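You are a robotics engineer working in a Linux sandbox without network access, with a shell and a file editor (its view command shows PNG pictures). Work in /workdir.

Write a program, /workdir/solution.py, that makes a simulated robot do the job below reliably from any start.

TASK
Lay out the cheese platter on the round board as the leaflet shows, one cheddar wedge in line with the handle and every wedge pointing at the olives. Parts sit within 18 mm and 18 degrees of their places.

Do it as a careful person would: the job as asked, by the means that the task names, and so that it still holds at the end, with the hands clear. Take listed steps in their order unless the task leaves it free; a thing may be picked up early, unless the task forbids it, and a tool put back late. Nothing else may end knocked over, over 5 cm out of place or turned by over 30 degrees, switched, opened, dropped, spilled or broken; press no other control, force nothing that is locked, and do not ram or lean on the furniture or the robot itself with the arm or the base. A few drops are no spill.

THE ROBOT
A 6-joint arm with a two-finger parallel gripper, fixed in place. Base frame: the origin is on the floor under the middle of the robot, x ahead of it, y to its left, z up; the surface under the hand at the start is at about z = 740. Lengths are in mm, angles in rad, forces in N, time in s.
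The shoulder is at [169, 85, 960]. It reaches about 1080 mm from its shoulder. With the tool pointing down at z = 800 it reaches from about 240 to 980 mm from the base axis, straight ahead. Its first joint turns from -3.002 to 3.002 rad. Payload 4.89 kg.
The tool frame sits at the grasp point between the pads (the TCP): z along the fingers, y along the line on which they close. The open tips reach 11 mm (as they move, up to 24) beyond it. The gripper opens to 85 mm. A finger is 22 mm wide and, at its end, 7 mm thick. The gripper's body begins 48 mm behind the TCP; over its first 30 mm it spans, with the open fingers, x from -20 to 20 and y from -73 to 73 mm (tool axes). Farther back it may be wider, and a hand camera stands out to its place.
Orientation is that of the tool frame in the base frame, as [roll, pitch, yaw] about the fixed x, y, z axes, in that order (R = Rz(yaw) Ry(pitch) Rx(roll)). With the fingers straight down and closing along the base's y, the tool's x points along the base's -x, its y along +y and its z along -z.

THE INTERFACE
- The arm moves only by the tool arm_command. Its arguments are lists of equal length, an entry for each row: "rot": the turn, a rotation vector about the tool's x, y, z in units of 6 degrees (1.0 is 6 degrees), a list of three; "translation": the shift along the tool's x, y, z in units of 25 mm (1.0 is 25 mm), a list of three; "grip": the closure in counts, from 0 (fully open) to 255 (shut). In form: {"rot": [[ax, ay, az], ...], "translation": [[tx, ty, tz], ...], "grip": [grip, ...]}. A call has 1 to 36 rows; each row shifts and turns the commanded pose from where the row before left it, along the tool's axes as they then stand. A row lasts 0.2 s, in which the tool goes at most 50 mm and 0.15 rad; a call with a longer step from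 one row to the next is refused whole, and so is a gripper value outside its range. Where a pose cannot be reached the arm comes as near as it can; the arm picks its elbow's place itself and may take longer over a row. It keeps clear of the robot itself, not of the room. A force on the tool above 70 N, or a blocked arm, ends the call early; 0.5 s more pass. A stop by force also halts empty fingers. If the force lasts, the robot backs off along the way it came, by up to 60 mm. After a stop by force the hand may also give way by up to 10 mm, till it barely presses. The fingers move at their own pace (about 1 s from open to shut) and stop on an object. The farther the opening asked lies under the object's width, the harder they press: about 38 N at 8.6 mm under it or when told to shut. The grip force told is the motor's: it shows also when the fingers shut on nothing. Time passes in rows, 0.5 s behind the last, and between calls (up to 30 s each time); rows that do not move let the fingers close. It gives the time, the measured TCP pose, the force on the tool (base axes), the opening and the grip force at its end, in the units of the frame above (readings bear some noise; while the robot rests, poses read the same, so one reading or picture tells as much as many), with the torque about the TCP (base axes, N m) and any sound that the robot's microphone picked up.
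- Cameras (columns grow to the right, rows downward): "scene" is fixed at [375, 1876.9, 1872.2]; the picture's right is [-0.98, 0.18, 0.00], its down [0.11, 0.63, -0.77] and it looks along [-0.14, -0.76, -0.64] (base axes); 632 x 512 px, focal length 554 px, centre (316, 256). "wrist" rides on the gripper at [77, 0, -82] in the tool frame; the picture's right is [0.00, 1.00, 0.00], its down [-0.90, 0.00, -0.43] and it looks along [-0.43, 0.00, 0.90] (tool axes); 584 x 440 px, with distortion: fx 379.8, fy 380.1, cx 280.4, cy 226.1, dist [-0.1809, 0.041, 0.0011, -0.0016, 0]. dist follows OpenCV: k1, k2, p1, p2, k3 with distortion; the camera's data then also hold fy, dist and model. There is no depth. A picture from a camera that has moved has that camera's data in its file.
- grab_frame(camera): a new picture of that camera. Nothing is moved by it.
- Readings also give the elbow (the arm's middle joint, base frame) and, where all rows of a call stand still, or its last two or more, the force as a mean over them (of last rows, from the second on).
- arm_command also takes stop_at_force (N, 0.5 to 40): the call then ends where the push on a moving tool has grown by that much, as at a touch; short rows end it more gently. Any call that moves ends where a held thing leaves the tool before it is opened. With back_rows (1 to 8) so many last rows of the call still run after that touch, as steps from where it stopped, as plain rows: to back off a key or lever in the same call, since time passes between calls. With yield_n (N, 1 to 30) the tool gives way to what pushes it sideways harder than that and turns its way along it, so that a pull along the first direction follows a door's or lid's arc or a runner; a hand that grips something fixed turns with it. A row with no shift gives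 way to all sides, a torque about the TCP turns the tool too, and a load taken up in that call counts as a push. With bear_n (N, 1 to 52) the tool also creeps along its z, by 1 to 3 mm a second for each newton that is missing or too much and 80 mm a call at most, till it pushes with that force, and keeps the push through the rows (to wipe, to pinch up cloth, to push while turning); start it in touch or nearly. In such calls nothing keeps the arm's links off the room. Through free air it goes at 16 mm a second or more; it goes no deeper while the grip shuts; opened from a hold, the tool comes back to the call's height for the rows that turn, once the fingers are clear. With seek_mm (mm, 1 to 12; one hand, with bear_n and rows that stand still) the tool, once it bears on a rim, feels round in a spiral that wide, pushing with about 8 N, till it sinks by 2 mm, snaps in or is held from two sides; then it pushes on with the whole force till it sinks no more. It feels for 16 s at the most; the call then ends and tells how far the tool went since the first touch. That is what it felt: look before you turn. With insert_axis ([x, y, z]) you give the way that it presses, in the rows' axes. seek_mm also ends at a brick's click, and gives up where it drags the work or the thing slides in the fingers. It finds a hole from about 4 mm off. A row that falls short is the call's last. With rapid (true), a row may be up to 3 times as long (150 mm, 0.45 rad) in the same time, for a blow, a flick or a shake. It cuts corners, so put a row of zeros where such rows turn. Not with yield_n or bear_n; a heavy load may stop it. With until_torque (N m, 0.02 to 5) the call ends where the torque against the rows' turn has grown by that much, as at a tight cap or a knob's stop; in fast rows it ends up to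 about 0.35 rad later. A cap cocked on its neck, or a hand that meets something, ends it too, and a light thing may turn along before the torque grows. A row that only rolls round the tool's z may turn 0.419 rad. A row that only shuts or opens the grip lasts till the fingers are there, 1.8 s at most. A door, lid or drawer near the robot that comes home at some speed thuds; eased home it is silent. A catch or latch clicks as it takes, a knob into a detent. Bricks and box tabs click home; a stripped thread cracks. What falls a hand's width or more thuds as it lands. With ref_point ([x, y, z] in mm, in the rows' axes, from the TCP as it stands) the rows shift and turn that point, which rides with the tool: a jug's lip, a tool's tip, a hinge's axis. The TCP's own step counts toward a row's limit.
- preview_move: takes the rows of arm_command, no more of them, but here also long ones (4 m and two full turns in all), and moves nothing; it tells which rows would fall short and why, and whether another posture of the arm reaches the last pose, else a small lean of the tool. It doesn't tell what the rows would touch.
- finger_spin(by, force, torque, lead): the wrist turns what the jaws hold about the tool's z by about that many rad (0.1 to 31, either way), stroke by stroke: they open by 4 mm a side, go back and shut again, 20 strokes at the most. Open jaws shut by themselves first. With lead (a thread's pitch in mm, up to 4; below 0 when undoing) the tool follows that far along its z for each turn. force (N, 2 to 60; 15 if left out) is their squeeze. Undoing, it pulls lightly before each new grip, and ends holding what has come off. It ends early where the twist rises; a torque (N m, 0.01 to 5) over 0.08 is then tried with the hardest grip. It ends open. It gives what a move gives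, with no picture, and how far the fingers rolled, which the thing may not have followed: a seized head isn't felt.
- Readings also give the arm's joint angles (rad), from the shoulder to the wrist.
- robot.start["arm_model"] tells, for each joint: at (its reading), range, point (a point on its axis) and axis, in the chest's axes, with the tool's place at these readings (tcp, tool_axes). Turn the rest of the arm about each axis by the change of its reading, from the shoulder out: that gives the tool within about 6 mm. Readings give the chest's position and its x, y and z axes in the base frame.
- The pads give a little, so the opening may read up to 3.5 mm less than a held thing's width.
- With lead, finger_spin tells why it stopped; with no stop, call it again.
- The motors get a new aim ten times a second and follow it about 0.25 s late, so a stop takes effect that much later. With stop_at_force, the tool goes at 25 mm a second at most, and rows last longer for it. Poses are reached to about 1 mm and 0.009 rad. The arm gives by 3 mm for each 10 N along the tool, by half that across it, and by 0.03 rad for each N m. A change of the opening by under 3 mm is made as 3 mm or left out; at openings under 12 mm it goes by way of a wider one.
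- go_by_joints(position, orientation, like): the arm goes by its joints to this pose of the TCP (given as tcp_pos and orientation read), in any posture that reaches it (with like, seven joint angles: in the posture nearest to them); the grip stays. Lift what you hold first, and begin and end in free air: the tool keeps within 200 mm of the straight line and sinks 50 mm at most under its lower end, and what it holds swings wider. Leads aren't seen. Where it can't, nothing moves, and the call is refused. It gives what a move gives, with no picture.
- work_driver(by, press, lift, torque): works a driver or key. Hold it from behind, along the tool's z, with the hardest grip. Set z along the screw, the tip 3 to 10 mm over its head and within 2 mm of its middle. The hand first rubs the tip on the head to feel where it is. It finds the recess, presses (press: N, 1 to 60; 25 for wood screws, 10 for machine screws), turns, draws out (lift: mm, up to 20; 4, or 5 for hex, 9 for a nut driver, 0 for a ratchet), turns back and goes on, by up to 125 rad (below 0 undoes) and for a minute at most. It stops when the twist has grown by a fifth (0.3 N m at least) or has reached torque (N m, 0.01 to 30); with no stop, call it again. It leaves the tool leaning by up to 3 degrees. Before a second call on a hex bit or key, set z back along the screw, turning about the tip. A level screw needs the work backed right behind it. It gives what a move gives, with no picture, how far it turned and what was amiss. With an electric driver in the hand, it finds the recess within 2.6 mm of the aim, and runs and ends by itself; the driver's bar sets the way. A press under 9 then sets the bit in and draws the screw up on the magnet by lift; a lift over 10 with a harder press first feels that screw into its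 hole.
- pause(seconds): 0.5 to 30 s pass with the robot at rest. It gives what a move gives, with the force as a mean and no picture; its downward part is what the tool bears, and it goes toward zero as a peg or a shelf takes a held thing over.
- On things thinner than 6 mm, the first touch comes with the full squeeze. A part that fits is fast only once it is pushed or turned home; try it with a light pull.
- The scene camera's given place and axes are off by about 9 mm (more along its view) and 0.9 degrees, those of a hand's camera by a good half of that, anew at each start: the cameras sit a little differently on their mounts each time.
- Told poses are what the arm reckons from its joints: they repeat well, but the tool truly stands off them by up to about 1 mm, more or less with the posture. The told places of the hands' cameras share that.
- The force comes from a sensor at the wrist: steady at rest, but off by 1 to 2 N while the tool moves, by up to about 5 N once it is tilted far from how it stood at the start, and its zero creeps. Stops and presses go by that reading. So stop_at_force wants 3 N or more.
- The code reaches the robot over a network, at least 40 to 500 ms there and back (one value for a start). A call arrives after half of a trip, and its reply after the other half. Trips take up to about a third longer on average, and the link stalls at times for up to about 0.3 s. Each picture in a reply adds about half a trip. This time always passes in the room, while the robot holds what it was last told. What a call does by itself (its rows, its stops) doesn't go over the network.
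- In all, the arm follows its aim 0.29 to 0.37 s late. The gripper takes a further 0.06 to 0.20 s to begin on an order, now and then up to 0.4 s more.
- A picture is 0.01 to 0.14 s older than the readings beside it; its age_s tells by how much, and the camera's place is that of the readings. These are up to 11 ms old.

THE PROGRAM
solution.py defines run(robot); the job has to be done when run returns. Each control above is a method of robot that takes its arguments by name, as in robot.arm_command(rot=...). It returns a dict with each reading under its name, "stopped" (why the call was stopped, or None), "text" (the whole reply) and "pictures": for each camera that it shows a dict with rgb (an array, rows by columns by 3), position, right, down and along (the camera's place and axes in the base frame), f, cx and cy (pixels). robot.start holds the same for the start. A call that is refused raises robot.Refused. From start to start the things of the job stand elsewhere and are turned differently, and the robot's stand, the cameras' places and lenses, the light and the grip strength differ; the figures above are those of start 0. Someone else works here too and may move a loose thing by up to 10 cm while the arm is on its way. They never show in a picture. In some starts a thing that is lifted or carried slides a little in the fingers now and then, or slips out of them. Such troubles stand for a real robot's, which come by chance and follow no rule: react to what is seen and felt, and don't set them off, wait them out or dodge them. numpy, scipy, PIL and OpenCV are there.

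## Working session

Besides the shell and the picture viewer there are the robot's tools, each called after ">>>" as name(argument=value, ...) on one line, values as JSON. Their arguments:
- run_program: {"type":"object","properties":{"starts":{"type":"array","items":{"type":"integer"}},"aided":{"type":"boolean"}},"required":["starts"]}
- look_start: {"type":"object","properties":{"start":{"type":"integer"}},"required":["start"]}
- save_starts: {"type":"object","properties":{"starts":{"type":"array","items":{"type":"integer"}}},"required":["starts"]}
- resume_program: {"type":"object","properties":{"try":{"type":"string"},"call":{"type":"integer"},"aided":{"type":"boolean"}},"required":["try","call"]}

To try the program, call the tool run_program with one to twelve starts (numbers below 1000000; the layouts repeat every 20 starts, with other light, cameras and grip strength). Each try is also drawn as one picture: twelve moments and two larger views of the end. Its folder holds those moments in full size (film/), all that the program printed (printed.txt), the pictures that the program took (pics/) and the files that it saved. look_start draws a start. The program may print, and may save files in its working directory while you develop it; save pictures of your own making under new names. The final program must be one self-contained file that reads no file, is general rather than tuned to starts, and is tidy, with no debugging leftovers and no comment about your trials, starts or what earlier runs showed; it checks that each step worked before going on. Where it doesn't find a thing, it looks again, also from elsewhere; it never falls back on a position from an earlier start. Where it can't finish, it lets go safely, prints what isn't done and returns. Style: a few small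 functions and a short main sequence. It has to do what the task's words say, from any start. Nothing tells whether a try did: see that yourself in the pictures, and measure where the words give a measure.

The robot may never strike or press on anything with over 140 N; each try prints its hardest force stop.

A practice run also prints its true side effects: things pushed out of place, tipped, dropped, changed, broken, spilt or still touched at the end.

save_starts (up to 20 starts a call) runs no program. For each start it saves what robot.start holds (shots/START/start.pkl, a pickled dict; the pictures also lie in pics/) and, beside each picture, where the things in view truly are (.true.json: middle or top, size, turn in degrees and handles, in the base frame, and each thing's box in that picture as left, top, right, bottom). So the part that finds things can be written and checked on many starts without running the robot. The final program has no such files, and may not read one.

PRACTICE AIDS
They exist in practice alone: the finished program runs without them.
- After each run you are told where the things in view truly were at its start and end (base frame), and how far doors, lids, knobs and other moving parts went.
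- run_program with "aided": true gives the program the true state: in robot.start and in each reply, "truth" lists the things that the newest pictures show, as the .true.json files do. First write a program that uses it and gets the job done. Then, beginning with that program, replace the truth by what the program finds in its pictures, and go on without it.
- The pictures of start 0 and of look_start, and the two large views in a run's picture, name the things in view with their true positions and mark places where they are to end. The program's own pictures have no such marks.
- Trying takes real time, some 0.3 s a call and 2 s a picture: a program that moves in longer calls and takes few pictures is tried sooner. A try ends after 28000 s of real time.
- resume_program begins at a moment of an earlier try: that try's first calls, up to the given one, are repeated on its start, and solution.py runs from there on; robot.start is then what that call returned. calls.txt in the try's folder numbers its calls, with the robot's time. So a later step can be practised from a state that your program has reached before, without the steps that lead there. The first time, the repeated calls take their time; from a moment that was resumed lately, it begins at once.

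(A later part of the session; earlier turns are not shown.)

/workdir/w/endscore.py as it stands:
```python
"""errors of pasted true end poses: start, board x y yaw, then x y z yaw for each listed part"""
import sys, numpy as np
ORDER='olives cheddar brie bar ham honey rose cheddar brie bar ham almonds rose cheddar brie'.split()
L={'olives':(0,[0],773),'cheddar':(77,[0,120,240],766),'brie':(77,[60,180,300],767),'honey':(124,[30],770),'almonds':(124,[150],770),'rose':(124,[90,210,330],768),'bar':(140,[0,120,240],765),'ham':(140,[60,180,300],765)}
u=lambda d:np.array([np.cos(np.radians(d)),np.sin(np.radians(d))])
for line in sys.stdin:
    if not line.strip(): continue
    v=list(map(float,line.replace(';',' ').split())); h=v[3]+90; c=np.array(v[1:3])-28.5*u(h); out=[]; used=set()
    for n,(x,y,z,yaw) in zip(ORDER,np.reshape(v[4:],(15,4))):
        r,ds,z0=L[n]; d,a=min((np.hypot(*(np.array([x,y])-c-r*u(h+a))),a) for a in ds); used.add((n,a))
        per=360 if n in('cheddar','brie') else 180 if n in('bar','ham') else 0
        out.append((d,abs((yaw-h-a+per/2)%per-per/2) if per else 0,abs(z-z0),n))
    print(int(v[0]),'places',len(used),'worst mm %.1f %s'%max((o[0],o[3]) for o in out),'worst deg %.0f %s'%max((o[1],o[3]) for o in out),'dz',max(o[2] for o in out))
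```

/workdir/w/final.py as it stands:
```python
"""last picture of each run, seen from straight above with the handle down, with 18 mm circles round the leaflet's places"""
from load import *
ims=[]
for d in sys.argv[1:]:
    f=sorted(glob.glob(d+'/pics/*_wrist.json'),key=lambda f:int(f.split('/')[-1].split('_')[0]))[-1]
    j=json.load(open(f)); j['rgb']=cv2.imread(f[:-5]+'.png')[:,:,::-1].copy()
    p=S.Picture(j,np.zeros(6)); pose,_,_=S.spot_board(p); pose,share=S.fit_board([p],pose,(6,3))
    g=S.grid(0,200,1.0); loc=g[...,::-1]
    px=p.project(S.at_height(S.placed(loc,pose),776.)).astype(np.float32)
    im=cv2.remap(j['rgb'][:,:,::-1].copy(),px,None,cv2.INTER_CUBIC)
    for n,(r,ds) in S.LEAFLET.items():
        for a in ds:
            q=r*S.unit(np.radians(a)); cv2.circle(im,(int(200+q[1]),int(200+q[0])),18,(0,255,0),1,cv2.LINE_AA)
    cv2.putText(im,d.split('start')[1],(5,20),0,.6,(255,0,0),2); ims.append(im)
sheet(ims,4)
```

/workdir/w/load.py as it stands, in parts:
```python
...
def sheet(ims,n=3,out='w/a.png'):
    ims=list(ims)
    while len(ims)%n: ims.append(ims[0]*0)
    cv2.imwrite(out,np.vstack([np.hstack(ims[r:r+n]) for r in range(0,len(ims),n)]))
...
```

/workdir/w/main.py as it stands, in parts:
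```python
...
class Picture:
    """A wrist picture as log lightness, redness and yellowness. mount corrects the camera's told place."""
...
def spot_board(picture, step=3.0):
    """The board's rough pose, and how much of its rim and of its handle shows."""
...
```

View /workdir/w/a.png

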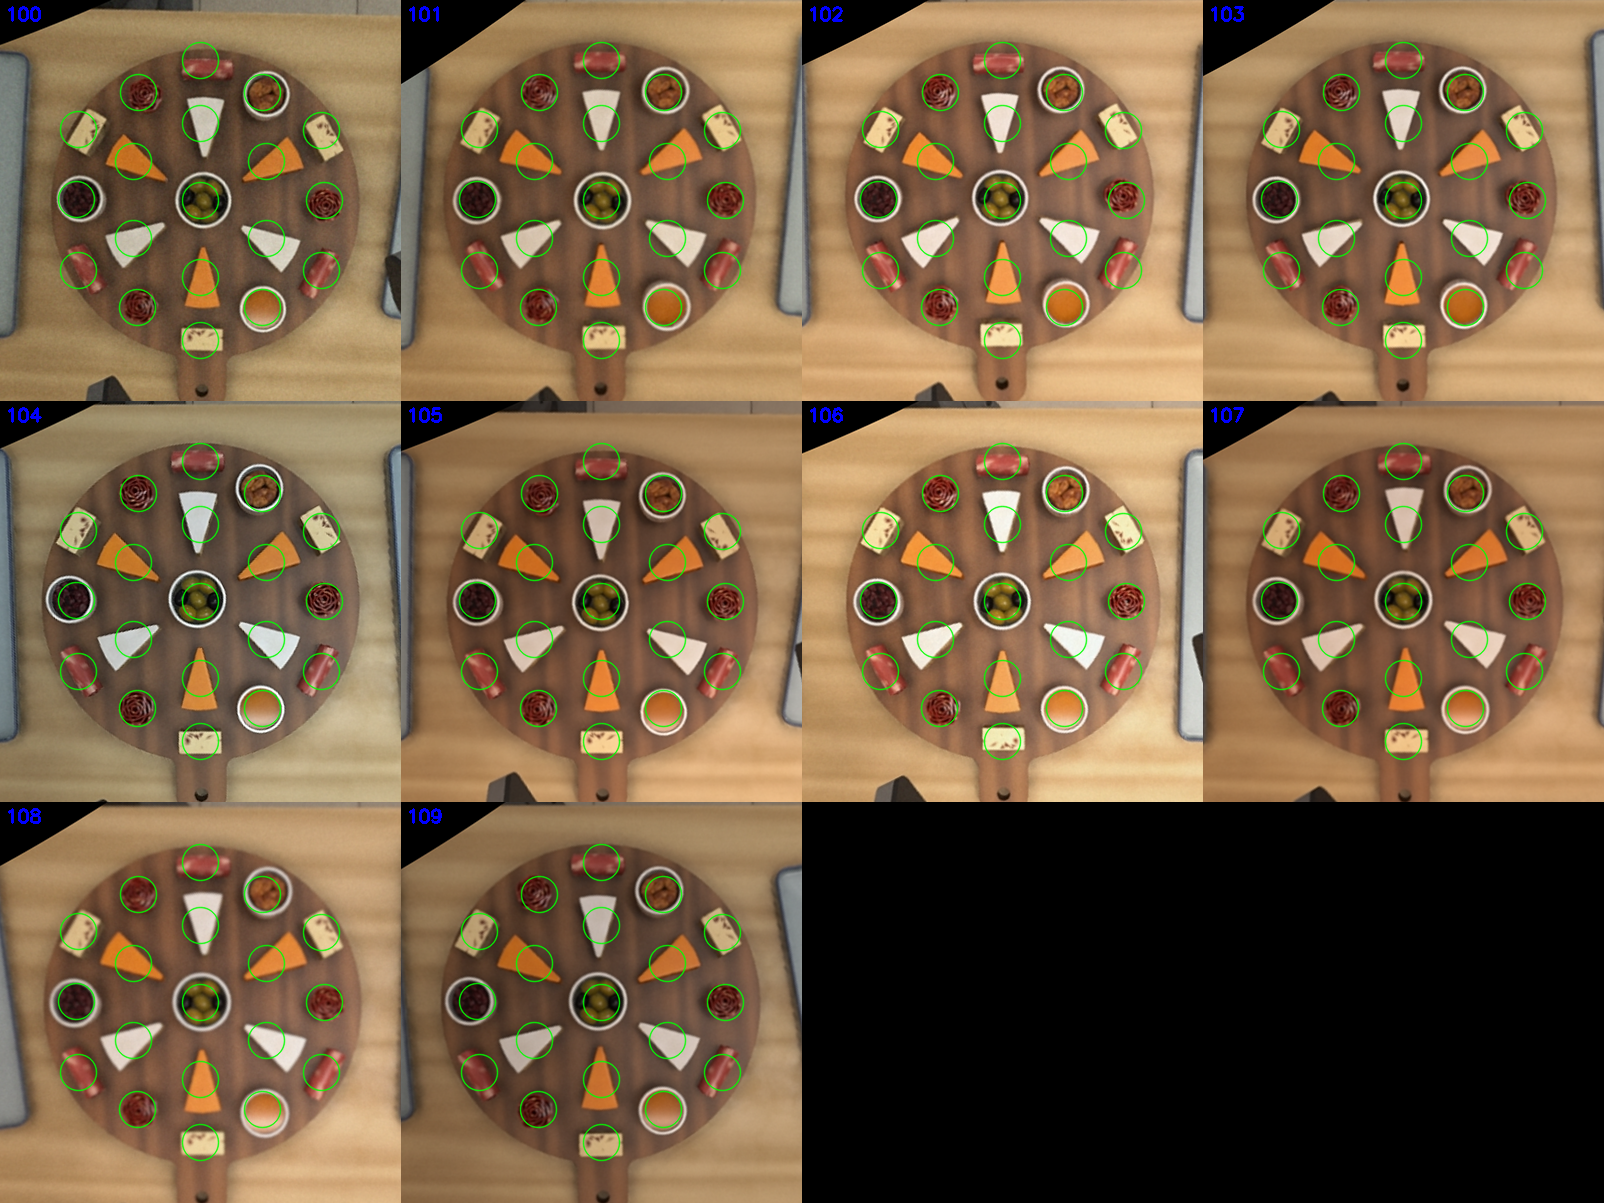

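>>> run_program(starts=[110,111,112,113,114,115,116,117,118,119])

```text
start 110: the program ran to its end; ended at 546 s after 290 calls; force stops 0; side effects: none; picture: runs/043_start110/film.png
truly, at the start (base frame, mm): round board middle [700.0, -205.0, 748.0], turned -135.0 degrees; small olive bowl middle [520.0, -477.0, 761.0], turned -125.0 degrees; thick cheddar wedge middle [1022.0, 60.0, 754.0], turned -39.0 degrees; thick brie wedge middle [946.0, 122.0, 755.0], turned -36.0 degrees; cranberry cheese bar middle [872.0, 182.0, 753.0], turned -124.0 degrees; ham roll middle [385.0, -291.0, 753.0], turned -128.0 degrees; honey pot middle [513.0, -382.0, 758.0], turned -125.0 degrees; salami rose middle [445.0, -334.0, 756.0], turned -125.0 degrees; thick cheddar wedge middle [975.0, 3.0, 754.0], turned -35.0 degrees; thick brie wedge middle [899.0, 64.0, 755.0], turned -39.0 degrees; cranberry cheese bar middle [826.0, 124.0, 753.0], turned -128.0 degrees; ham roll middle [342.0, -351.0, 753.0], turned -125.0 degrees; almond pot middle [460.0, -435.0, 758.0], turned -125.0 degrees; salami rose middle [402.0, -394.0, 756.0], turned -75.0 degrees; thick cheddar wedge middle [929.0, -55.0, 754.0], turned -31.0 degrees; thick brie wedge middle [853.0, 7.0, 755.0], turned -42.0 degrees
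truly, at the end (base frame, mm): round board middle [700.0, -205.0, 748.0], turned -135.0 degrees; small olive bowl middle [677.0, -185.0, 773.0], turned -95.0 degrees; thick cheddar wedge middle [604.0, -206.0, 766.0], turned -165.0 degrees; thick brie wedge middle [625.0, -131.0, 767.0], turned 134.0 degrees; cranberry cheese bar middle [543.0, -221.0, 765.0], turned -165.0 degrees; ham roll middle [579.0, -86.0, 765.0], turned -45.0 degrees; honey pot middle [797.0, -217.0, 770.0], turned -49.0 degrees; salami rose middle [557.0, -153.0, 768.0], turned -81.0 degrees; thick cheddar wedge middle [698.0, -112.0, 766.0], turned 75.0 degrees; thick brie wedge middle [660.0, -257.0, 767.0], turned -105.0 degrees; cranberry cheese bar middle [778.0, -285.0, 765.0], turned -45.0 degrees; ham roll middle [643.0, -320.0, 765.0], turned -104.0 degrees; almond pot middle [646.0, -65.0, 770.0], turned -50.0 degrees; salami rose middle [708.0, -305.0, 768.0], turned -15.0 degrees; thick cheddar wedge middle [734.0, -238.0, 766.0], turned -46.0 degrees; thick brie wedge middle [752.0, -164.0, 767.0], turned 16.0 degrees
The platter is laid out.

start 111: the program ran to its end; ended at 678 s after 289 calls; force stops 0; side effects: none; picture: runs/043_start111/film.png
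truly, at the start (base frame, mm): round board middle [629.0, -276.0, 748.0], turned -135.0 degrees; small olive bowl middle [459.0, -575.0, 761.0], turned -131.0 degrees; thick cheddar wedge middle [959.0, -15.0, 754.0], turned -38.0 degrees; thick brie wedge middle [882.0, 46.0, 755.0], turned -35.0 degrees; cranberry cheese bar middle [808.0, 105.0, 753.0], turned -123.0 degrees; ham roll middle [342.0, -377.0, 753.0], turned -134.0 degrees; honey pot middle [461.0, -479.0, 758.0], turned -131.0 degrees; salami rose middle [398.0, -425.0, 756.0], turned -131.0 degrees; thick cheddar wedge middle [914.0, -73.0, 754.0], turned -34.0 degrees; thick brie wedge middle [837.0, -12.0, 755.0], turned -38.0 degrees; cranberry cheese bar middle [762.0, 47.0, 753.0], turned -127.0 degrees; ham roll middle [294.0, -433.0, 753.0], turned -131.0 degrees; almond pot middle [404.0, -528.0, 758.0], turned -131.0 degrees; salami rose middle [350.0, -481.0, 756.0], turned -81.0 degrees; thick cheddar wedge middle [868.0, -131.0, 754.0], turned -30.0 degrees; thick brie wedge middle [791.0, -70.0, 755.0], turned -41.0 degrees
truly, at the end (base frame, mm): round board middle [629.0, -276.0, 748.0], turned -135.0 degrees; small olive bowl middle [608.0, -255.0, 773.0], turned -116.0 degrees; thick cheddar wedge middle [534.0, -275.0, 766.0], turned -165.0 degrees; thick brie wedge middle [555.0, -200.0, 767.0], turned 135.0 degrees; cranberry cheese bar middle [708.0, -355.0, 765.0], turned -45.0 degrees; ham roll middle [572.0, -391.0, 765.0], turned -105.0 degrees; honey pot middle [729.0, -288.0, 770.0], turned -56.0 degrees; salami rose middle [489.0, -222.0, 768.0], turned -161.0 degrees; thick cheddar wedge middle [630.0, -180.0, 766.0], turned 76.0 degrees; thick brie wedge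 middle [590.0, -328.0, 767.0], turned -106.0 degrees; cranberry cheese bar middle [473.0, -291.0, 765.0], turned -165.0 degrees; ham roll middle [511.0, -156.0, 765.0], turned -45.0 degrees; almond pot middle [577.0, -134.0, 770.0], turned -41.0 degrees; salami rose middle [642.0, -375.0, 768.0], turned -6.0 degrees; thick cheddar wedge middle [663.0, -309.0, 766.0], turned -44.0 degrees; thick brie wedge middle [683.0, -235.0, 767.0], turned 15.0 degrees
The platter is laid out.

start 112: the program ran to its end; ended at 588 s after 291 calls; force stops 0; side effects: none; picture: runs/043_start112/film.png
truly, at the start (base frame, mm): round board middle [700.0, -134.0, 748.0], turned -135.0 degrees; small olive bowl middle [507.0, -411.0, 761.0], turned -137.0 degrees; thick cheddar wedge middle [1038.0, 128.0, 754.0], turned -39.0 degrees; thick brie wedge middle [962.0, 190.0, 755.0], turned -36.0 degrees; cranberry cheese bar middle [888.0, 249.0, 753.0], turned -124.0 degrees; ham roll middle [414.0, -201.0, 753.0], turned -140.0 degrees; honey pot middle [520.0, -316.0, 758.0], turned -137.0 degrees; salami rose middle [464.0, -255.0, 756.0], turned -137.0 degrees; thick cheddar wedge middle [992.0, 71.0, 754.0], turned -35.0 degrees; thick brie wedge middle [915.0, 132.0, 755.0], turned -39.0 degrees; cranberry cheese bar middle [841.0, 192.0, 753.0], turned -128.0 degrees; ham roll middle [360.0, -251.0, 753.0], turned -137.0 degrees; almond pot middle [458.0, -357.0, 758.0], turned -137.0 degrees; salami rose middle [410.0, -305.0, 756.0], turned -87.0 degrees; thick cheddar wedge middle [945.0, 13.0, 754.0], turned -31.0 degrees; thick brie wedge middle [869.0, 74.0, 755.0], turned -42.0 degrees
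truly, at the end (base frame, mm): round board middle [700.0, -134.0, 748.0], turned -135.0 degrees; small olive bowl middle [680.0, -113.0, 773.0], turned -109.0 degrees; thick cheddar wedge middle [607.0, -135.0, 766.0], turned -164.0 degrees; thick brie wedge middle [625.0, -59.0, 767.0], turned 136.0 degrees; cranberry cheese bar middle [779.0, -213.0, 765.0], turned -45.0 degrees; ham roll middle [580.0, -14.0, 765.0], turned 135.0 degrees; honey pot middle [798.0, -146.0, 770.0], turned -138.0 degrees; salami rose middle [558.0, -81.0, 768.0], turned -107.0 degrees; thick cheddar wedge middle [701.0, -40.0, 766.0], turned 75.0 degrees; thick brie wedge middle [661.0, -188.0, 767.0], turned -105.0 degrees; cranberry cheese bar middle [545.0, -150.0, 765.0], turned -165.0 degrees; ham roll middle [644.0, -250.0, 765.0], turned -105.0 degrees; almond pot middle [649.0, 6.0, 770.0], turned -47.0 degrees; salami rose middle [711.0, -235.0, 768.0], turned -27.0 degrees; thick cheddar wedge middle [734.0, -167.0, 766.0], turned -44.0 degrees; thick brie wedge middle [753.0, -94.0, 767.0], turned 13.0 degrees
The platter is laid out.

start 113: the program ran to its end; ended at 566 s after 291 calls; force stops 0; side effects: none; picture: runs/043_start113/film.png
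truly, at the start (base frame, mm): round board middle [594.0, -169.0, 748.0], turned -135.0 degrees; small olive bowl middle [398.0, -448.0, 761.0], turned -133.0 degrees; thick cheddar wedge middle [915.0, 92.0, 754.0], turned -42.0 degrees; thick brie wedge middle [842.0, 158.0, 755.0], turned -39.0 degrees; cranberry cheese bar middle [772.0, 222.0, 753.0], turned -127.0 degrees; ham roll middle [290.0, -244.0, 753.0], turned -136.0 degrees; honey pot middle [404.0, -352.0, 758.0], turned -133.0 degrees; salami rose middle [344.0, -295.0, 756.0], turned -133.0 degrees; thick cheddar wedge middle [865.0, 37.0, 754.0], turned -38.0 degrees; thick brie wedge middle [792.0, 103.0, 755.0], turned -42.0 degrees; cranberry cheese bar middle [722.0, 167.0, 753.0], turned -131.0 degrees; ham roll middle [239.0, -298.0, 753.0], turned -133.0 degrees; almond pot middle [345.0, -398.0, 758.0], turned -133.0 degrees; salami rose middle [293.0, -349.0, 756.0], turned -83.0 degrees; thick cheddar wedge middle [815.0, -18.0, 754.0], turned -34.0 degrees; thick brie wedge middle [743.0, 48.0, 755.0], turned -45.0 degrees
truly, at the end (base frame, mm): round board middle [594.0, -169.0, 748.0], turned -135.0 degrees; small olive bowl middle [574.0, -149.0, 773.0], turned -107.0 degrees; thick cheddar wedge middle [501.0, -169.0, 766.0], turned -165.0 degrees; thick brie wedge middle [522.0, -96.0, 767.0], turned 135.0 degrees; cranberry cheese bar middle [673.0, -248.0, 765.0], turned 134.0 degrees; ham roll middle [477.0, -51.0, 765.0], turned -45.0 degrees; honey pot middle [694.0, -183.0, 770.0], turned -148.0 degrees; salami rose middle [454.0, -116.0, 768.0], turned -90.0 degrees; thick cheddar wedge middle [595.0, -74.0, 766.0], turned 76.0 degrees; thick brie wedge middle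 [554.0, -222.0, 767.0], turned -104.0 degrees; cranberry cheese bar middle [440.0, -185.0, 765.0], turned -165.0 degrees; ham roll middle [538.0, -286.0, 765.0], turned -105.0 degrees; almond pot middle [543.0, -30.0, 770.0], turned -42.0 degrees; salami rose middle [606.0, -269.0, 768.0], turned -9.0 degrees; thick cheddar wedge middle [632.0, -207.0, 766.0], turned -45.0 degrees; thick brie wedge middle [649.0, -130.0, 767.0], turned 14.0 degrees
The platter is laid out.

start 114: the program ran to its end; ended at 675 s after 290 calls; force stops 0; side effects: none; picture: runs/043_start114/film.png
truly, at the start (base frame, mm): round board middle [489.0, 350.0, 748.0], turned -90.0 degrees; small olive bowl middle [561.0, 8.0, 761.0], turned -95.0 degrees; thick cheddar wedge middle [549.0, 748.0, 754.0], turned 2.0 degrees; thick brie wedge middle [451.0, 745.0, 755.0], turned 5.0 degrees; cranberry cheese bar middle [356.0, 743.0, 753.0], turned -83.0 degrees; ham roll middle [350.0, 100.0, 753.0], turned -98.0 degrees; honey pot middle [506.0, 87.0, 758.0], turned -95.0 degrees; salami rose middle [424.0, 94.0, 756.0], turned -95.0 degrees; thick cheddar wedge middle [550.0, 674.0, 754.0], turned 6.0 degrees; thick brie wedge middle [453.0, 672.0, 755.0], turned 2.0 degrees; cranberry cheese bar middle [358.0, 669.0, 753.0], turned -87.0 degrees; ham roll middle [344.0, 27.0, 753.0], turned -95.0 degrees; almond pot middle [488.0, 14.0, 758.0], turned -95.0 degrees; salami rose middle [417.0, 20.0, 756.0], turned -45.0 degrees; thick cheddar wedge middle [552.0, 600.0, 754.0], turned 10.0 degrees; thick brie wedge middle [454.0, 598.0, 755.0], turned -1.0 degrees
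truly, at the end (base frame, mm): round board middle [490.0, 350.0, 748.0], turned -90.0 degrees; small olive bowl middle [461.0, 351.0, 773.0], turned -49.0 degrees; thick cheddar wedge middle [422.0, 283.0, 766.0], turned -119.0 degrees; thick brie wedge middle [499.0, 285.0, 767.0], turned -60.0 degrees; cranberry cheese bar middle [391.0, 472.0, 765.0], turned -60.0 degrees; ham roll middle [529.0, 231.0, 765.0], turned 120.0 degrees; honey pot middle [567.0, 413.0, 770.0], turned -94.0 degrees; salami rose middle [567.0, 289.0, 768.0], turned -50.0 degrees; thick cheddar wedge middle [421.0, 419.0, 766.0], turned 120.0 degrees; thick brie wedge middle [382.0, 352.0, 767.0], turned -180.0 degrees; cranberry cheese bar middle [601.0, 350.0, 765.0], turned 0.0 degrees; ham roll middle [322.0, 351.0, 765.0], turned 0.0 degrees; almond pot middle [353.0, 414.0, 770.0], turned -4.0 degrees; salami rose middle [355.0, 290.0, 768.0], turned 0.0 degrees; thick cheddar wedge middle [538.0, 351.0, 766.0], turned 1.0 degrees; thick brie wedge middle [498.0, 418.0, 767.0], turned 60.0 degrees
The platter is laid out.

start 115: the program ran to its end; ended at 692 s after 293 calls; force stops 0; side effects: none; picture: runs/043_start115/film.png
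truly, at the start (base frame, mm): round board middle [664.0, -169.0, 748.0], turned -135.0 degrees; small olive bowl middle [464.0, -469.0, 761.0], turned -143.0 degrees; thick cheddar wedge middle [986.0, 67.0, 754.0], turned -48.0 degrees; thick brie wedge middle [921.0, 140.0, 755.0], turned -45.0 degrees; cranberry cheese bar middle [858.0, 211.0, 753.0], turned -133.0 degrees; ham roll middle [393.0, -250.0, 753.0], turned -146.0 degrees; honey pot middle [487.0, -376.0, 758.0], turned -143.0 degrees; salami rose middle [437.0, -310.0, 756.0], turned -143.0 degrees; thick cheddar wedge middle [931.0, 18.0, 754.0], turned -44.0 degrees; thick brie wedge middle [866.0, 91.0, 755.0], turned -48.0 degrees; cranberry cheese bar middle [803.0, 162.0, 753.0], turned -137.0 degrees; ham roll middle [334.0, -294.0, 753.0], turned -143.0 degrees; almond pot middle [420.0, -411.0, 758.0], turned -143.0 degrees; salami rose middle [378.0, -354.0, 756.0], turned -93.0 degrees; thick cheddar wedge middle [875.0, -31.0, 754.0], turned -40.0 degrees; thick brie wedge middle [810.0, 42.0, 755.0], turned -51.0 degrees
truly, at the end (base frame, mm): round board middle [664.0, -169.0, 748.0], turned -135.0 degrees; small olive bowl middle [643.0, -151.0, 773.0], turned -112.0 degrees; thick cheddar wedge middle [569.0, -171.0, 766.0], turned -165.0 degrees; thick brie wedge middle [623.0, -226.0, 767.0], turned -106.0 degrees; cranberry cheese bar middle [742.0, -251.0, 765.0], turned -45.0 degrees; ham roll middle [544.0, -52.0, 765.0], turned -45.0 degrees; honey pot middle [762.0, -184.0, 770.0], turned -133.0 degrees; salami rose middle [673.0, -272.0, 768.0], turned -67.0 degrees; thick cheddar wedge middle [663.0, -77.0, 766.0], turned 75.0 degrees; thick brie wedge middle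 [588.0, -95.0, 767.0], turned 135.0 degrees; cranberry cheese bar middle [508.0, -187.0, 765.0], turned -165.0 degrees; ham roll middle [778.0, -115.0, 765.0], turned 15.0 degrees; almond pot middle [610.0, -31.0, 770.0], turned -53.0 degrees; salami rose middle [524.0, -117.0, 768.0], turned -138.0 degrees; thick cheddar wedge middle [698.0, -205.0, 766.0], turned -46.0 degrees; thick brie wedge middle [717.0, -131.0, 767.0], turned 14.0 degrees
The platter is laid out.

start 116: the program ran to its end; ended at 627 s after 299 calls; force stops 0; side effects: none; picture: runs/043_start116/film.png
truly, at the start (base frame, mm): round board middle [594.0, -240.0, 748.0], turned -135.0 degrees; small olive bowl middle [399.0, -532.0, 761.0], turned -142.0 degrees; thick cheddar wedge middle [903.0, -1.0, 754.0], turned -43.0 degrees; thick brie wedge middle [831.0, 65.0, 755.0], turned -40.0 degrees; cranberry cheese bar middle [761.0, 129.0, 753.0], turned -128.0 degrees; ham roll middle [322.0, -315.0, 753.0], turned -145.0 degrees; honey pot middle [420.0, -438.0, 758.0], turned -142.0 degrees; salami rose middle [368.0, -373.0, 756.0], turned -142.0 degrees; thick cheddar wedge middle [853.0, -56.0, 754.0], turned -39.0 degrees; thick brie wedge middle [781.0, 11.0, 755.0], turned -43.0 degrees; cranberry cheese bar middle [711.0, 75.0, 753.0], turned -132.0 degrees; ham roll middle [264.0, -361.0, 753.0], turned -142.0 degrees; almond pot middle [354.0, -475.0, 758.0], turned -142.0 degrees; salami rose middle [310.0, -419.0, 756.0], turned -92.0 degrees; thick cheddar wedge middle [803.0, -110.0, 754.0], turned -35.0 degrees; thick brie wedge middle [731.0, -44.0, 755.0], turned -46.0 degrees
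truly, at the end (base frame, mm): round board middle [594.0, -240.0, 748.0], turned -135.0 degrees; small olive bowl middle [572.0, -221.0, 773.0], turned -127.0 degrees; thick cheddar wedge middle [500.0, -242.0, 766.0], turned -166.0 degrees; thick brie wedge middle [521.0, -168.0, 767.0], turned 135.0 degrees; cranberry cheese bar middle [672.0, -322.0, 765.0], turned -45.0 degrees; ham roll middle [474.0, -122.0, 765.0], turned -45.0 degrees; honey pot middle [692.0, -255.0, 770.0], turned -52.0 degrees; salami rose middle [452.0, -189.0, 768.0], turned -97.0 degrees; thick cheddar wedge middle [594.0, -149.0, 766.0], turned 74.0 degrees; thick brie wedge middle [555.0, -294.0, 767.0], turned -107.0 degrees; cranberry cheese bar middle [439.0, -257.0, 765.0], turned -165.0 degrees; ham roll middle [538.0, -357.0, 765.0], turned -105.0 degrees; almond pot middle [538.0, -103.0, 770.0], turned -47.0 degrees; salami rose middle [604.0, -343.0, 768.0], turned -15.0 degrees; thick cheddar wedge middle [628.0, -276.0, 766.0], turned -46.0 degrees; thick brie wedge middle [646.0, -203.0, 767.0], turned 14.0 degrees
The platter is laid out.

start 117: the program ran to its end; ended at 650 s after 315 calls; force stops 0; side effects: none; picture: runs/043_start117/film.png
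truly, at the start (base frame, mm): round board middle [629.0, -205.0, 748.0], turned -135.0 degrees; small olive bowl middle [460.0, -470.0, 761.0], turned -130.0 degrees; thick cheddar wedge middle [946.0, 63.0, 754.0], turned -37.0 degrees; thick brie wedge middle [868.0, 122.0, 755.0], turned -34.0 degrees; cranberry cheese bar middle [792.0, 178.0, 753.0], turned -122.0 degrees; ham roll middle [341.0, -273.0, 753.0], turned -133.0 degrees; honey pot middle [461.0, -375.0, 758.0], turned -130.0 degrees; salami rose middle [398.0, -321.0, 756.0], turned -130.0 degrees; thick cheddar wedge middle [902.0, 4.0, 754.0], turned -33.0 degrees; thick brie wedge middle [824.0, 62.0, 755.0], turned -37.0 degrees; cranberry cheese bar middle [748.0, 119.0, 753.0], turned -126.0 degrees; ham roll middle [293.0, -330.0, 753.0], turned -130.0 degrees; almond pot middle [404.0, -423.0, 758.0], turned -130.0 degrees; salami rose middle [350.0, -378.0, 756.0], turned -80.0 degrees; thick cheddar wedge middle [858.0, -56.0, 754.0], turned -29.0 degrees; thick brie wedge middle [779.0, 3.0, 755.0], turned -40.0 degrees
truly, at the end (base frame, mm): round board middle [629.0, -205.0, 748.0], turned -135.0 degrees; small olive bowl middle [610.0, -185.0, 773.0], turned -100.0 degrees; thick cheddar wedge middle [530.0, -205.0, 766.0], turned -165.0 degrees; thick brie wedge middle [556.0, -131.0, 767.0], turned 135.0 degrees; cranberry cheese bar middle [474.0, -220.0, 765.0], turned -165.0 degrees; ham roll middle [512.0, -87.0, 765.0], turned -45.0 degrees; honey pot middle [730.0, -217.0, 770.0], turned -145.0 degrees; salami rose middle [489.0, -152.0, 768.0], turned -161.0 degrees; thick cheddar wedge middle [629.0, -110.0, 766.0], turned 76.0 degrees; thick brie wedge middle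 [589.0, -259.0, 767.0], turned -105.0 degrees; cranberry cheese bar middle [708.0, -284.0, 765.0], turned -45.0 degrees; ham roll middle [572.0, -321.0, 765.0], turned -105.0 degrees; almond pot middle [576.0, -66.0, 770.0], turned -41.0 degrees; salami rose middle [640.0, -306.0, 768.0], turned -6.0 degrees; thick cheddar wedge middle [664.0, -240.0, 766.0], turned -45.0 degrees; thick brie wedge middle [683.0, -165.0, 767.0], turned 14.0 degrees
The platter is laid out.

start 118: the program ran to its end; ended at 609 s after 290 calls; force stops 0; side effects: none; picture: runs/043_start118/film.png
truly, at the start (base frame, mm): round board middle [700.0, -134.0, 748.0], turned -135.0 degrees; small olive bowl middle [510.0, -429.0, 761.0], turned -140.0 degrees; thick cheddar wedge middle [1012.0, 95.0, 754.0], turned -48.0 degrees; thick brie wedge middle [947.0, 168.0, 755.0], turned -45.0 degrees; cranberry cheese bar middle [884.0, 240.0, 753.0], turned -133.0 degrees; ham roll middle [429.0, -214.0, 753.0], turned -143.0 degrees; honey pot middle [529.0, -335.0, 758.0], turned -140.0 degrees; salami rose middle [476.0, -271.0, 756.0], turned -140.0 degrees; thick cheddar wedge middle [957.0, 46.0, 754.0], turned -44.0 degrees; thick brie wedge middle [892.0, 119.0, 755.0], turned -48.0 degrees; cranberry cheese bar middle [829.0, 190.0, 753.0], turned -137.0 degrees; ham roll middle [372.0, -261.0, 753.0], turned -140.0 degrees; almond pot middle [464.0, -373.0, 758.0], turned -140.0 degrees; salami rose middle [419.0, -318.0, 756.0], turned -90.0 degrees; thick cheddar wedge middle [901.0, -3.0, 754.0], turned -40.0 degrees; thick brie wedge middle [836.0, 70.0, 755.0], turned -51.0 degrees
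truly, at the end (base frame, mm): round board middle [700.0, -134.0, 748.0], turned -135.0 degrees; small olive bowl middle [678.0, -115.0, 773.0], turned -110.0 degrees; thick cheddar wedge middle [602.0, -135.0, 766.0], turned -166.0 degrees; thick brie wedge middle [659.0, -188.0, 767.0], turned -107.0 degrees; cranberry cheese bar middle [544.0, -151.0, 765.0], turned -165.0 degrees; ham roll middle [641.0, -251.0, 765.0], turned 75.0 degrees; honey pot middle [798.0, -147.0, 770.0], turned -140.0 degrees; salami rose middle [708.0, -234.0, 768.0], turned -96.0 degrees; thick cheddar wedge middle [698.0, -40.0, 766.0], turned 75.0 degrees; thick brie wedge middle [623.0, -61.0, 767.0], turned 133.0 degrees; cranberry cheese bar middle [777.0, -214.0, 765.0], turned -45.0 degrees; ham roll middle [813.0, -79.0, 765.0], turned 15.0 degrees; almond pot middle [644.0, 4.0, 770.0], turned -50.0 degrees; salami rose middle [559.0, -82.0, 768.0], turned -136.0 degrees; thick cheddar wedge middle [733.0, -169.0, 766.0], turned -45.0 degrees; thick brie wedge middle [752.0, -94.0, 767.0], turned 14.0 degrees
The platter is laid out.

start 119: the program ran to its end; ended at 687 s after 305 calls; force stops 0; side effects: none; picture: runs/043_start119/film.png
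truly, at the start (base frame, mm): round board middle [594.0, -169.0, 748.0], turned -135.0 degrees; small olive bowl middle [415.0, -450.0, 761.0], turned -126.0 degrees; thick cheddar wedge middle [933.0, 105.0, 754.0], turned -31.0 degrees; thick brie wedge middle [849.0, 156.0, 755.0], turned -28.0 degrees; cranberry cheese bar middle [767.0, 205.0, 753.0], turned -116.0 degrees; ham roll middle [283.0, -261.0, 753.0], turned -129.0 degrees; honey pot middle [410.0, -354.0, 758.0], turned -126.0 degrees; salami rose middle [343.0, -305.0, 756.0], turned -126.0 degrees; thick cheddar wedge middle [894.0, 42.0, 754.0], turned -27.0 degrees; thick brie wedge middle [811.0, 92.0, 755.0], turned -31.0 degrees; cranberry cheese bar middle [729.0, 142.0, 753.0], turned -120.0 degrees; ham roll middle [240.0, -321.0, 753.0], turned -126.0 degrees; almond pot middle [357.0, -406.0, 758.0], turned -126.0 degrees; thick cheddar wedge middle [856.0, -22.0, 754.0], turned -23.0 degrees; thick brie wedge middle [772.0, 29.0, 755.0], turned -34.0 degrees; cranberry cheese bar middle [691.0, 78.0, 753.0], turned -124.0 degrees
truly, at the end (base frame, mm): round board middle [594.0, -169.0, 748.0], turned -135.0 degrees; small olive bowl middle [573.0, -148.0, 773.0], turned -96.0 degrees; thick cheddar wedge middle [498.0, -167.0, 766.0], turned -165.0 degrees; thick brie wedge middle [518.0, -92.0, 767.0], turned 135.0 degrees; cranberry cheese bar middle [674.0, -245.0, 765.0], turned -45.0 degrees; ham roll middle [536.0, -284.0, 765.0], turned -104.0 degrees; honey pot middle [692.0, -180.0, 770.0], turned -139.0 degrees; salami rose middle [452.0, -115.0, 768.0], turned -156.0 degrees; thick cheddar wedge middle [592.0, -73.0, 766.0], turned 76.0 degrees; thick brie wedge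 middle [554.0, -223.0, 767.0], turned -103.0 degrees; cranberry cheese bar middle [437.0, -184.0, 765.0], turned -165.0 degrees; ham roll middle [473.0, -49.0, 765.0], turned -45.0 degrees; almond pot middle [542.0, -28.0, 770.0], turned -37.0 degrees; salami rose middle [605.0, -268.0, 768.0], turned -1.0 degrees; thick cheddar wedge middle [629.0, -203.0, 766.0], turned -45.0 degrees; thick brie wedge middle [648.0, -127.0, 767.0], turned 15.0 degrees
The platter is laid out.
```

```bash
cd /workdir && export OMP_NUM_THREADS=1 OPENBLAS_NUM_THREADS=1 && python w/endscore.py <<'E'
110 700 -205 -135;677 -185 773 -95;604 -206 766 -165;625 -131 767 134;543 -221 765 -165;579 -86 765 -45;797 -217 770 -49;557 -153 768 -81;698 -112 766 75;660 -257 767 -105;778 -285 765 -45;643 -320 765 -104;646 -65 770 -50;708 -305 768 -15;734 -238 766 -46;752 -164 767 16
111 629 -276 -135;608 -255 773 -116;534 -275 766 -165;555 -200 767 135;708 -355 765 -45;572 -391 765 -105;729 -288 770 -56;489 -222 768 -161;630 -180 766 76;590 -328 767 -106;473 -291 765 -165;511 -156 765 -45;577 -134 770 -41;642 -375 768 -6;663 -309 766 -44;683 -235 767 15
112 700 -134 -135;680 -113 773 -109;607 -135 766 -164;625 -59 767 136;779 -213 765 -45;580 -14 765 135;798 -146 770 -138;558 -81 768 -107;701 -40 766 75;661 -188 767 -105;545 -150 765 -165;644 -250 765 -105;649 6 770 -47;711 -235 768 -27;734 -167 766 -44;753 -94 767 13
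113 594 -169 -135;574 -149 773 -107;501 -169 766 -165;522 -96 767 135;673 -248 765 134;477 -51 765 -45;694 -183 770 -148;454 -116 768 -90;595 -74 766 76;554 -222 767 -104;440 -185 765 -165;538 -286 765 -105;543 -30 770 -42;606 -269 768 -9;632 -207 766 -45;649 -130 767 14
114 490 350 -90;461 351 773 -49;422 283 766 -119;499 285 767 -60;391 472 765 -60;529 231 765 120;567 413 770 -94;567 289 768 -50;421 419 766 120;382 352 767 -180;601 350 765 0;322 351 765 0;353 414 770 -4;355 290 768 0;538 351 766 1;498 418 767 60
115 664 -169 -135;643 -151 773 -112;569 -171 766 -165;623 -226 767 -106;742 -251 765 -45;544 -52 765 -45;762 -184 770 -133;673 -272 768 -67;663 -77 766 75;588 -95 767 135;508 -187 765 -165;778 -115 765 15;610 -31 770 -53;524 -117 768 -138;698 -205 766 -46;717 -131 767 14
116 594 -240 -135;572 -221 773 -127;500 -242 766 -166;521 -168 767 135;672 -322 765 -45;474 -122 765 -45;692 -255 770 -52;452 -189 768 -97;594 -149 766 74;555 -294 767 -107;439 -257 765 -165;538 -357 765 -105;538 -103 770 -47;604 -343 768 -15;628 -276 766 -46;646 -203 767 14
117 629 -205 -135;610 -185 773 -100;530 -205 766 -165;556 -131 767 135;474 -220 765 -165;512 -87 765 -45;730 -217 770 -145;489 -152 768 -161;629 -110 766 76;589 -259 767 -105;708 -284 765 -45;572 -321 765 -105;576 -66 770 -41;640 -306 768 -6;664 -240 766 -45;683 -165 767 14
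118 700 -134 -135;678 -115 773 -110;602 -135 766 -166;659 -188 767 -107;544 -151 765 -165;641 -251 765 75;798 -147 770 -140;708 -234 768 -96;698 -40 766 75;623 -61 767 133;777 -214 765 -45;813 -79 765 15;644 4 770 -50;559 -82 768 -136;733 -169 766 -45;752 -94 767 14
119 594 -169 -135;573 -148 773 -96;498 -167 766 -165;518 -92 767 135;674 -245 765 -45;536 -284 765 -104;692 -180 770 -139;452 -115 768 -156;592 -73 766 76;554 -223 767 -103;437 -184 765 -165;473 -49 765 -45;542 -28 770 -37;605 -268 768 -1;629 -203 766 -45;648 -127 767 15
E
python w/final.py runs/043_*
cat > w/looks.py <<'E'
"""sequence of looks of a run: H high (board/survey), a hover 65, b hover 38"""
from load import *
for d in sys.argv[1:]:
    F=sorted(glob.glob(d+'/pics/*_wrist.json'),key=lambda f:int(f.split('/')[-1].split('_')[0]))
    out=[]
    for i,f in enumerate(F[13:],13):
        j=json.load(open(f)); z=j['position'][2]
        out.append((f' {i}' if z<1000 and (not out or out[-1] in 'HS') else '')+('H' if z>1150 else 'S' if z>=1000 else 'v'))
    s=''.join(out).split()
    print(d[-3:],len(s),[x for x in s if x.lstrip('0123456789')!='vvH'])
E
python w/looks.py runs/042_* runs/043_*
```

```text
110 places 15 worst mm 4.0 rose worst deg 1 ham dz 0.0
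111 places 15 worst mm 2.5 brie worst deg 1 cheddar dz 0.0
112 places 15 worst mm 2.2 rose worst deg 2 brie dz 0.0
113 places 15 worst mm 5.2 cheddar worst deg 1 cheddar dz 0.0
114 places 15 worst mm 3.4 ham worst deg 1 cheddar dz 0.0
115 places 15 worst mm 4.5 rose worst deg 1 cheddar dz 0.0
116 places 15 worst mm 4.8 almonds worst deg 2 brie dz 0.0
117 places 15 worst mm 4.5 cheddar worst deg 1 cheddar dz 0.0
118 places 15 worst mm 4.2 almonds worst deg 2 brie dz 0.0
119 places 15 worst mm 3.1 bar worst deg 2 brie dz 0.0
100 19 ['13vH']
101 21 ['13vH', '21vvvvH', '35vvHH']
102 19 ['13vH']
103 20 ['13vH', '33vHS']
104 21 ['SSSSS', '36vvHS']
105 20 ['13vH', '33vvvvH', '38vHS']
106 21 ['SSSSSSSSS', '46vvHS']
107 22 ['13vHS', '28vvHS']
108 19 []
109 19 ['13vH']
110 19 ['13vH']
111 19 ['13vH']
112 19 ['13vH']
113 19 ['13vH']
114 19 ['13vH']
115 19 ['13vH', '60vvvvH']
116 20 ['13vHS']
117 21 ['SSSSSSS', '32vvHS']
118 19 ['13vH']
119 20 ['13vH', '21vvHH']
```

View /workdir/w/a.png

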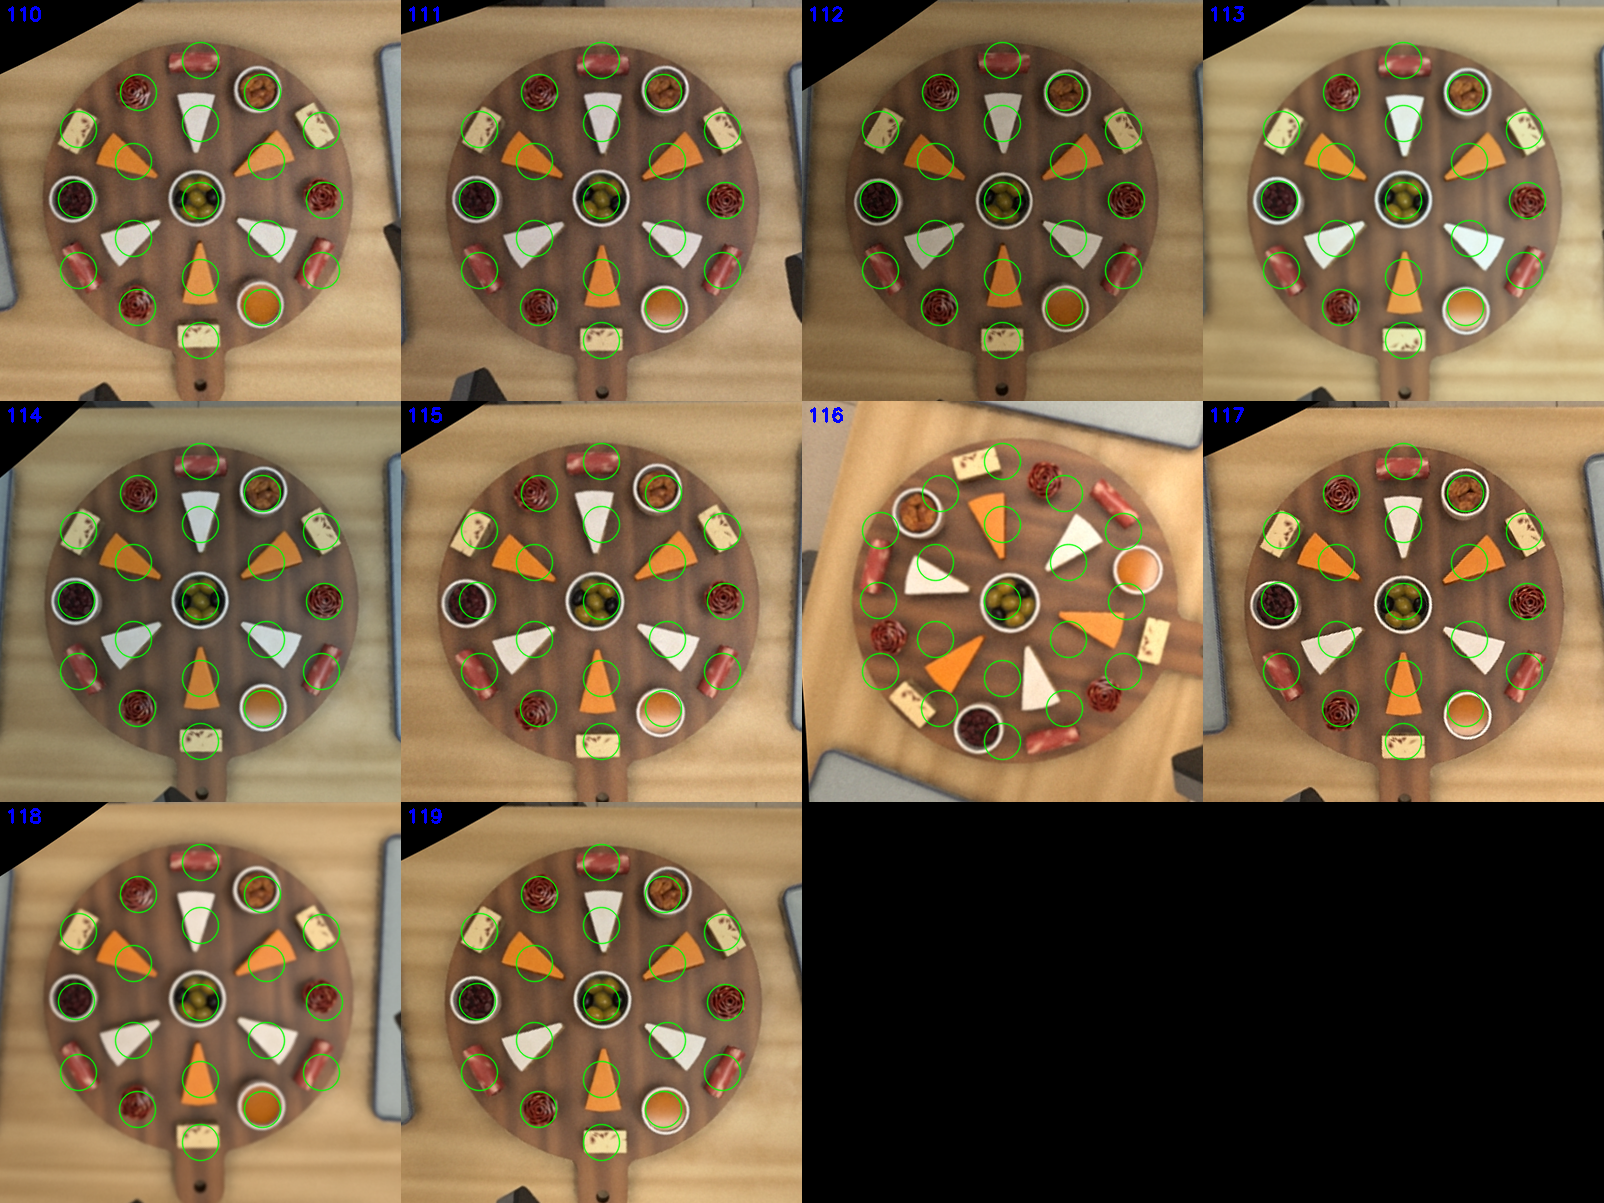

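```bash
cd /workdir && export OMP_NUM_THREADS=1 OPENBLAS_NUM_THREADS=1 && cat > w/raw.py <<'E'
from load import *
def files(d): return sorted(glob.glob(d+'/pics/*_wrist.json'),key=lambda f:int(f.split('/')[-1].split('_')[0]))
def shot(f):
    j=json.load(open(f)); j['rgb']=cv2.imread(f[:-5]+'.png')[:,:,::-1].copy(); return j
def rd(s): return sorted(glob.glob(f'runs/*_start{s}'))[-1]
def strip(items,n=4,scale=.68):
    ims=[]
    for s,i in items:
        f=files(rd(s))[i]; im=cv2.imread(f[:-5]+'.png'); cv2.putText(im,f"{s} #{i} call {f.split('/')[-1][:3]}",(5,22),0,.7,(255,0,0),2)
        ims.append(cv2.resize(im,None,fx=scale,fy=scale,interpolation=cv2.INTER_AREA))
    sheet(ims,n)
E
python - <<'E'
import sys; sys.path.insert(0,'w')
from raw import *
for s in range(100,120):
    F=files(rd(s)); o=[]
    for i in (1,2,-1):
        pose,rim,h=S.spot_board(S.Picture(shot(F[i]),np.zeros(6))); o.append((round(np.degrees(pose[2])),round(float(rim),2),round(float(h),2)))
    print(s,len(F),F[0].split('/')[-1],o)
strip([(116,-1),(116,12),(116,13),(116,15),(117,30),(117,31),(117,33),(117,34),(117,35),(117,36),(119,20),(119,22),(119,23),(119,24),(119,25),(119,26)])
E
```

```text
100 69 000_wrist.json [(-46, 0.91, 0.95), (-46, 0.9, 0.96), (-45, 0.85, 0.96)]
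101 78 000_wrist.json [(-45, 0.91, 0.94), (-44, 0.92, 0.97), (-45, 0.8, 0.95)]
102 69 000_wrist.json [(-44, 0.9, 0.96), (-44, 0.91, 0.96), (-45, 0.85, 0.96)]
103 72 000_wrist.json [(-46, 0.91, 0.96), (-45, 0.92, 0.97), (-45, 0.85, 0.97)]
104 79 000_wrist.json [(-45, 0.91, 0.97), (-46, 0.88, 0.96), (-45, 0.67, 0.93)]
105 74 000_wrist.json [(-45, 0.92, 0.97), (-45, 0.92, 0.96), (-45, 0.87, 0.97)]
106 83 000_wrist.json [(-45, 0.9, 0.96), (-45, 0.91, 0.96), (-45, 0.7, 0.96)]
107 80 000_wrist.json [(-45, 0.9, 0.97), (-45, 0.9, 0.96), (-45, 0.68, 0.95)]
108 70 000_wrist.json [(1, 0.32, 0.93), (0, 0.79, 0.95), (0, 0.65, 0.85)]
109 69 000_wrist.json [(-45, 0.89, 0.95), (-45, 0.87, 0.93), (-46, 0.63, 0.94)]
110 69 000_wrist.json [(-45, 0.9, 0.96), (-45, 0.91, 0.96), (-45, 0.85, 0.96)]
111 69 000_wrist.json [(-46, 0.92, 0.96), (-45, 0.91, 0.96), (-46, 0.79, 0.96)]
112 69 000_wrist.json [(-46, 0.91, 0.96), (-46, 0.91, 0.96), (-45, 0.83, 0.97)]
113 69 000_wrist.json [(-46, 0.91, 0.97), (-46, 0.91, 0.96), (-46, 0.78, 0.95)]
114 69 000_wrist.json [(0, 0.89, 0.89), (1, 0.92, 0.77), (1, 0.79, 0.9)]
115 71 000_wrist.json [(-46, 0.82, 0.92), (-45, 0.79, 0.89), (-48, 0.59, 0.83)]
116 73 000_wrist.json [(-44, 0.81, 0.95), (-45, 0.61, 0.73), (-120, 0.54, 0.36)]
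117 81 000_wrist.json [(-46, 0.9, 0.96), (-46, 0.87, 0.92), (-46, 0.59, 0.91)]
118 69 000_wrist.json [(-45, 0.91, 0.96), (-45, 0.91, 0.96), (-45, 0.85, 0.97)]
119 73 000_wrist.json [(-46, 0.9, 0.96), (-46, 0.89, 0.95), (-45, 0.66, 0.96)]
```

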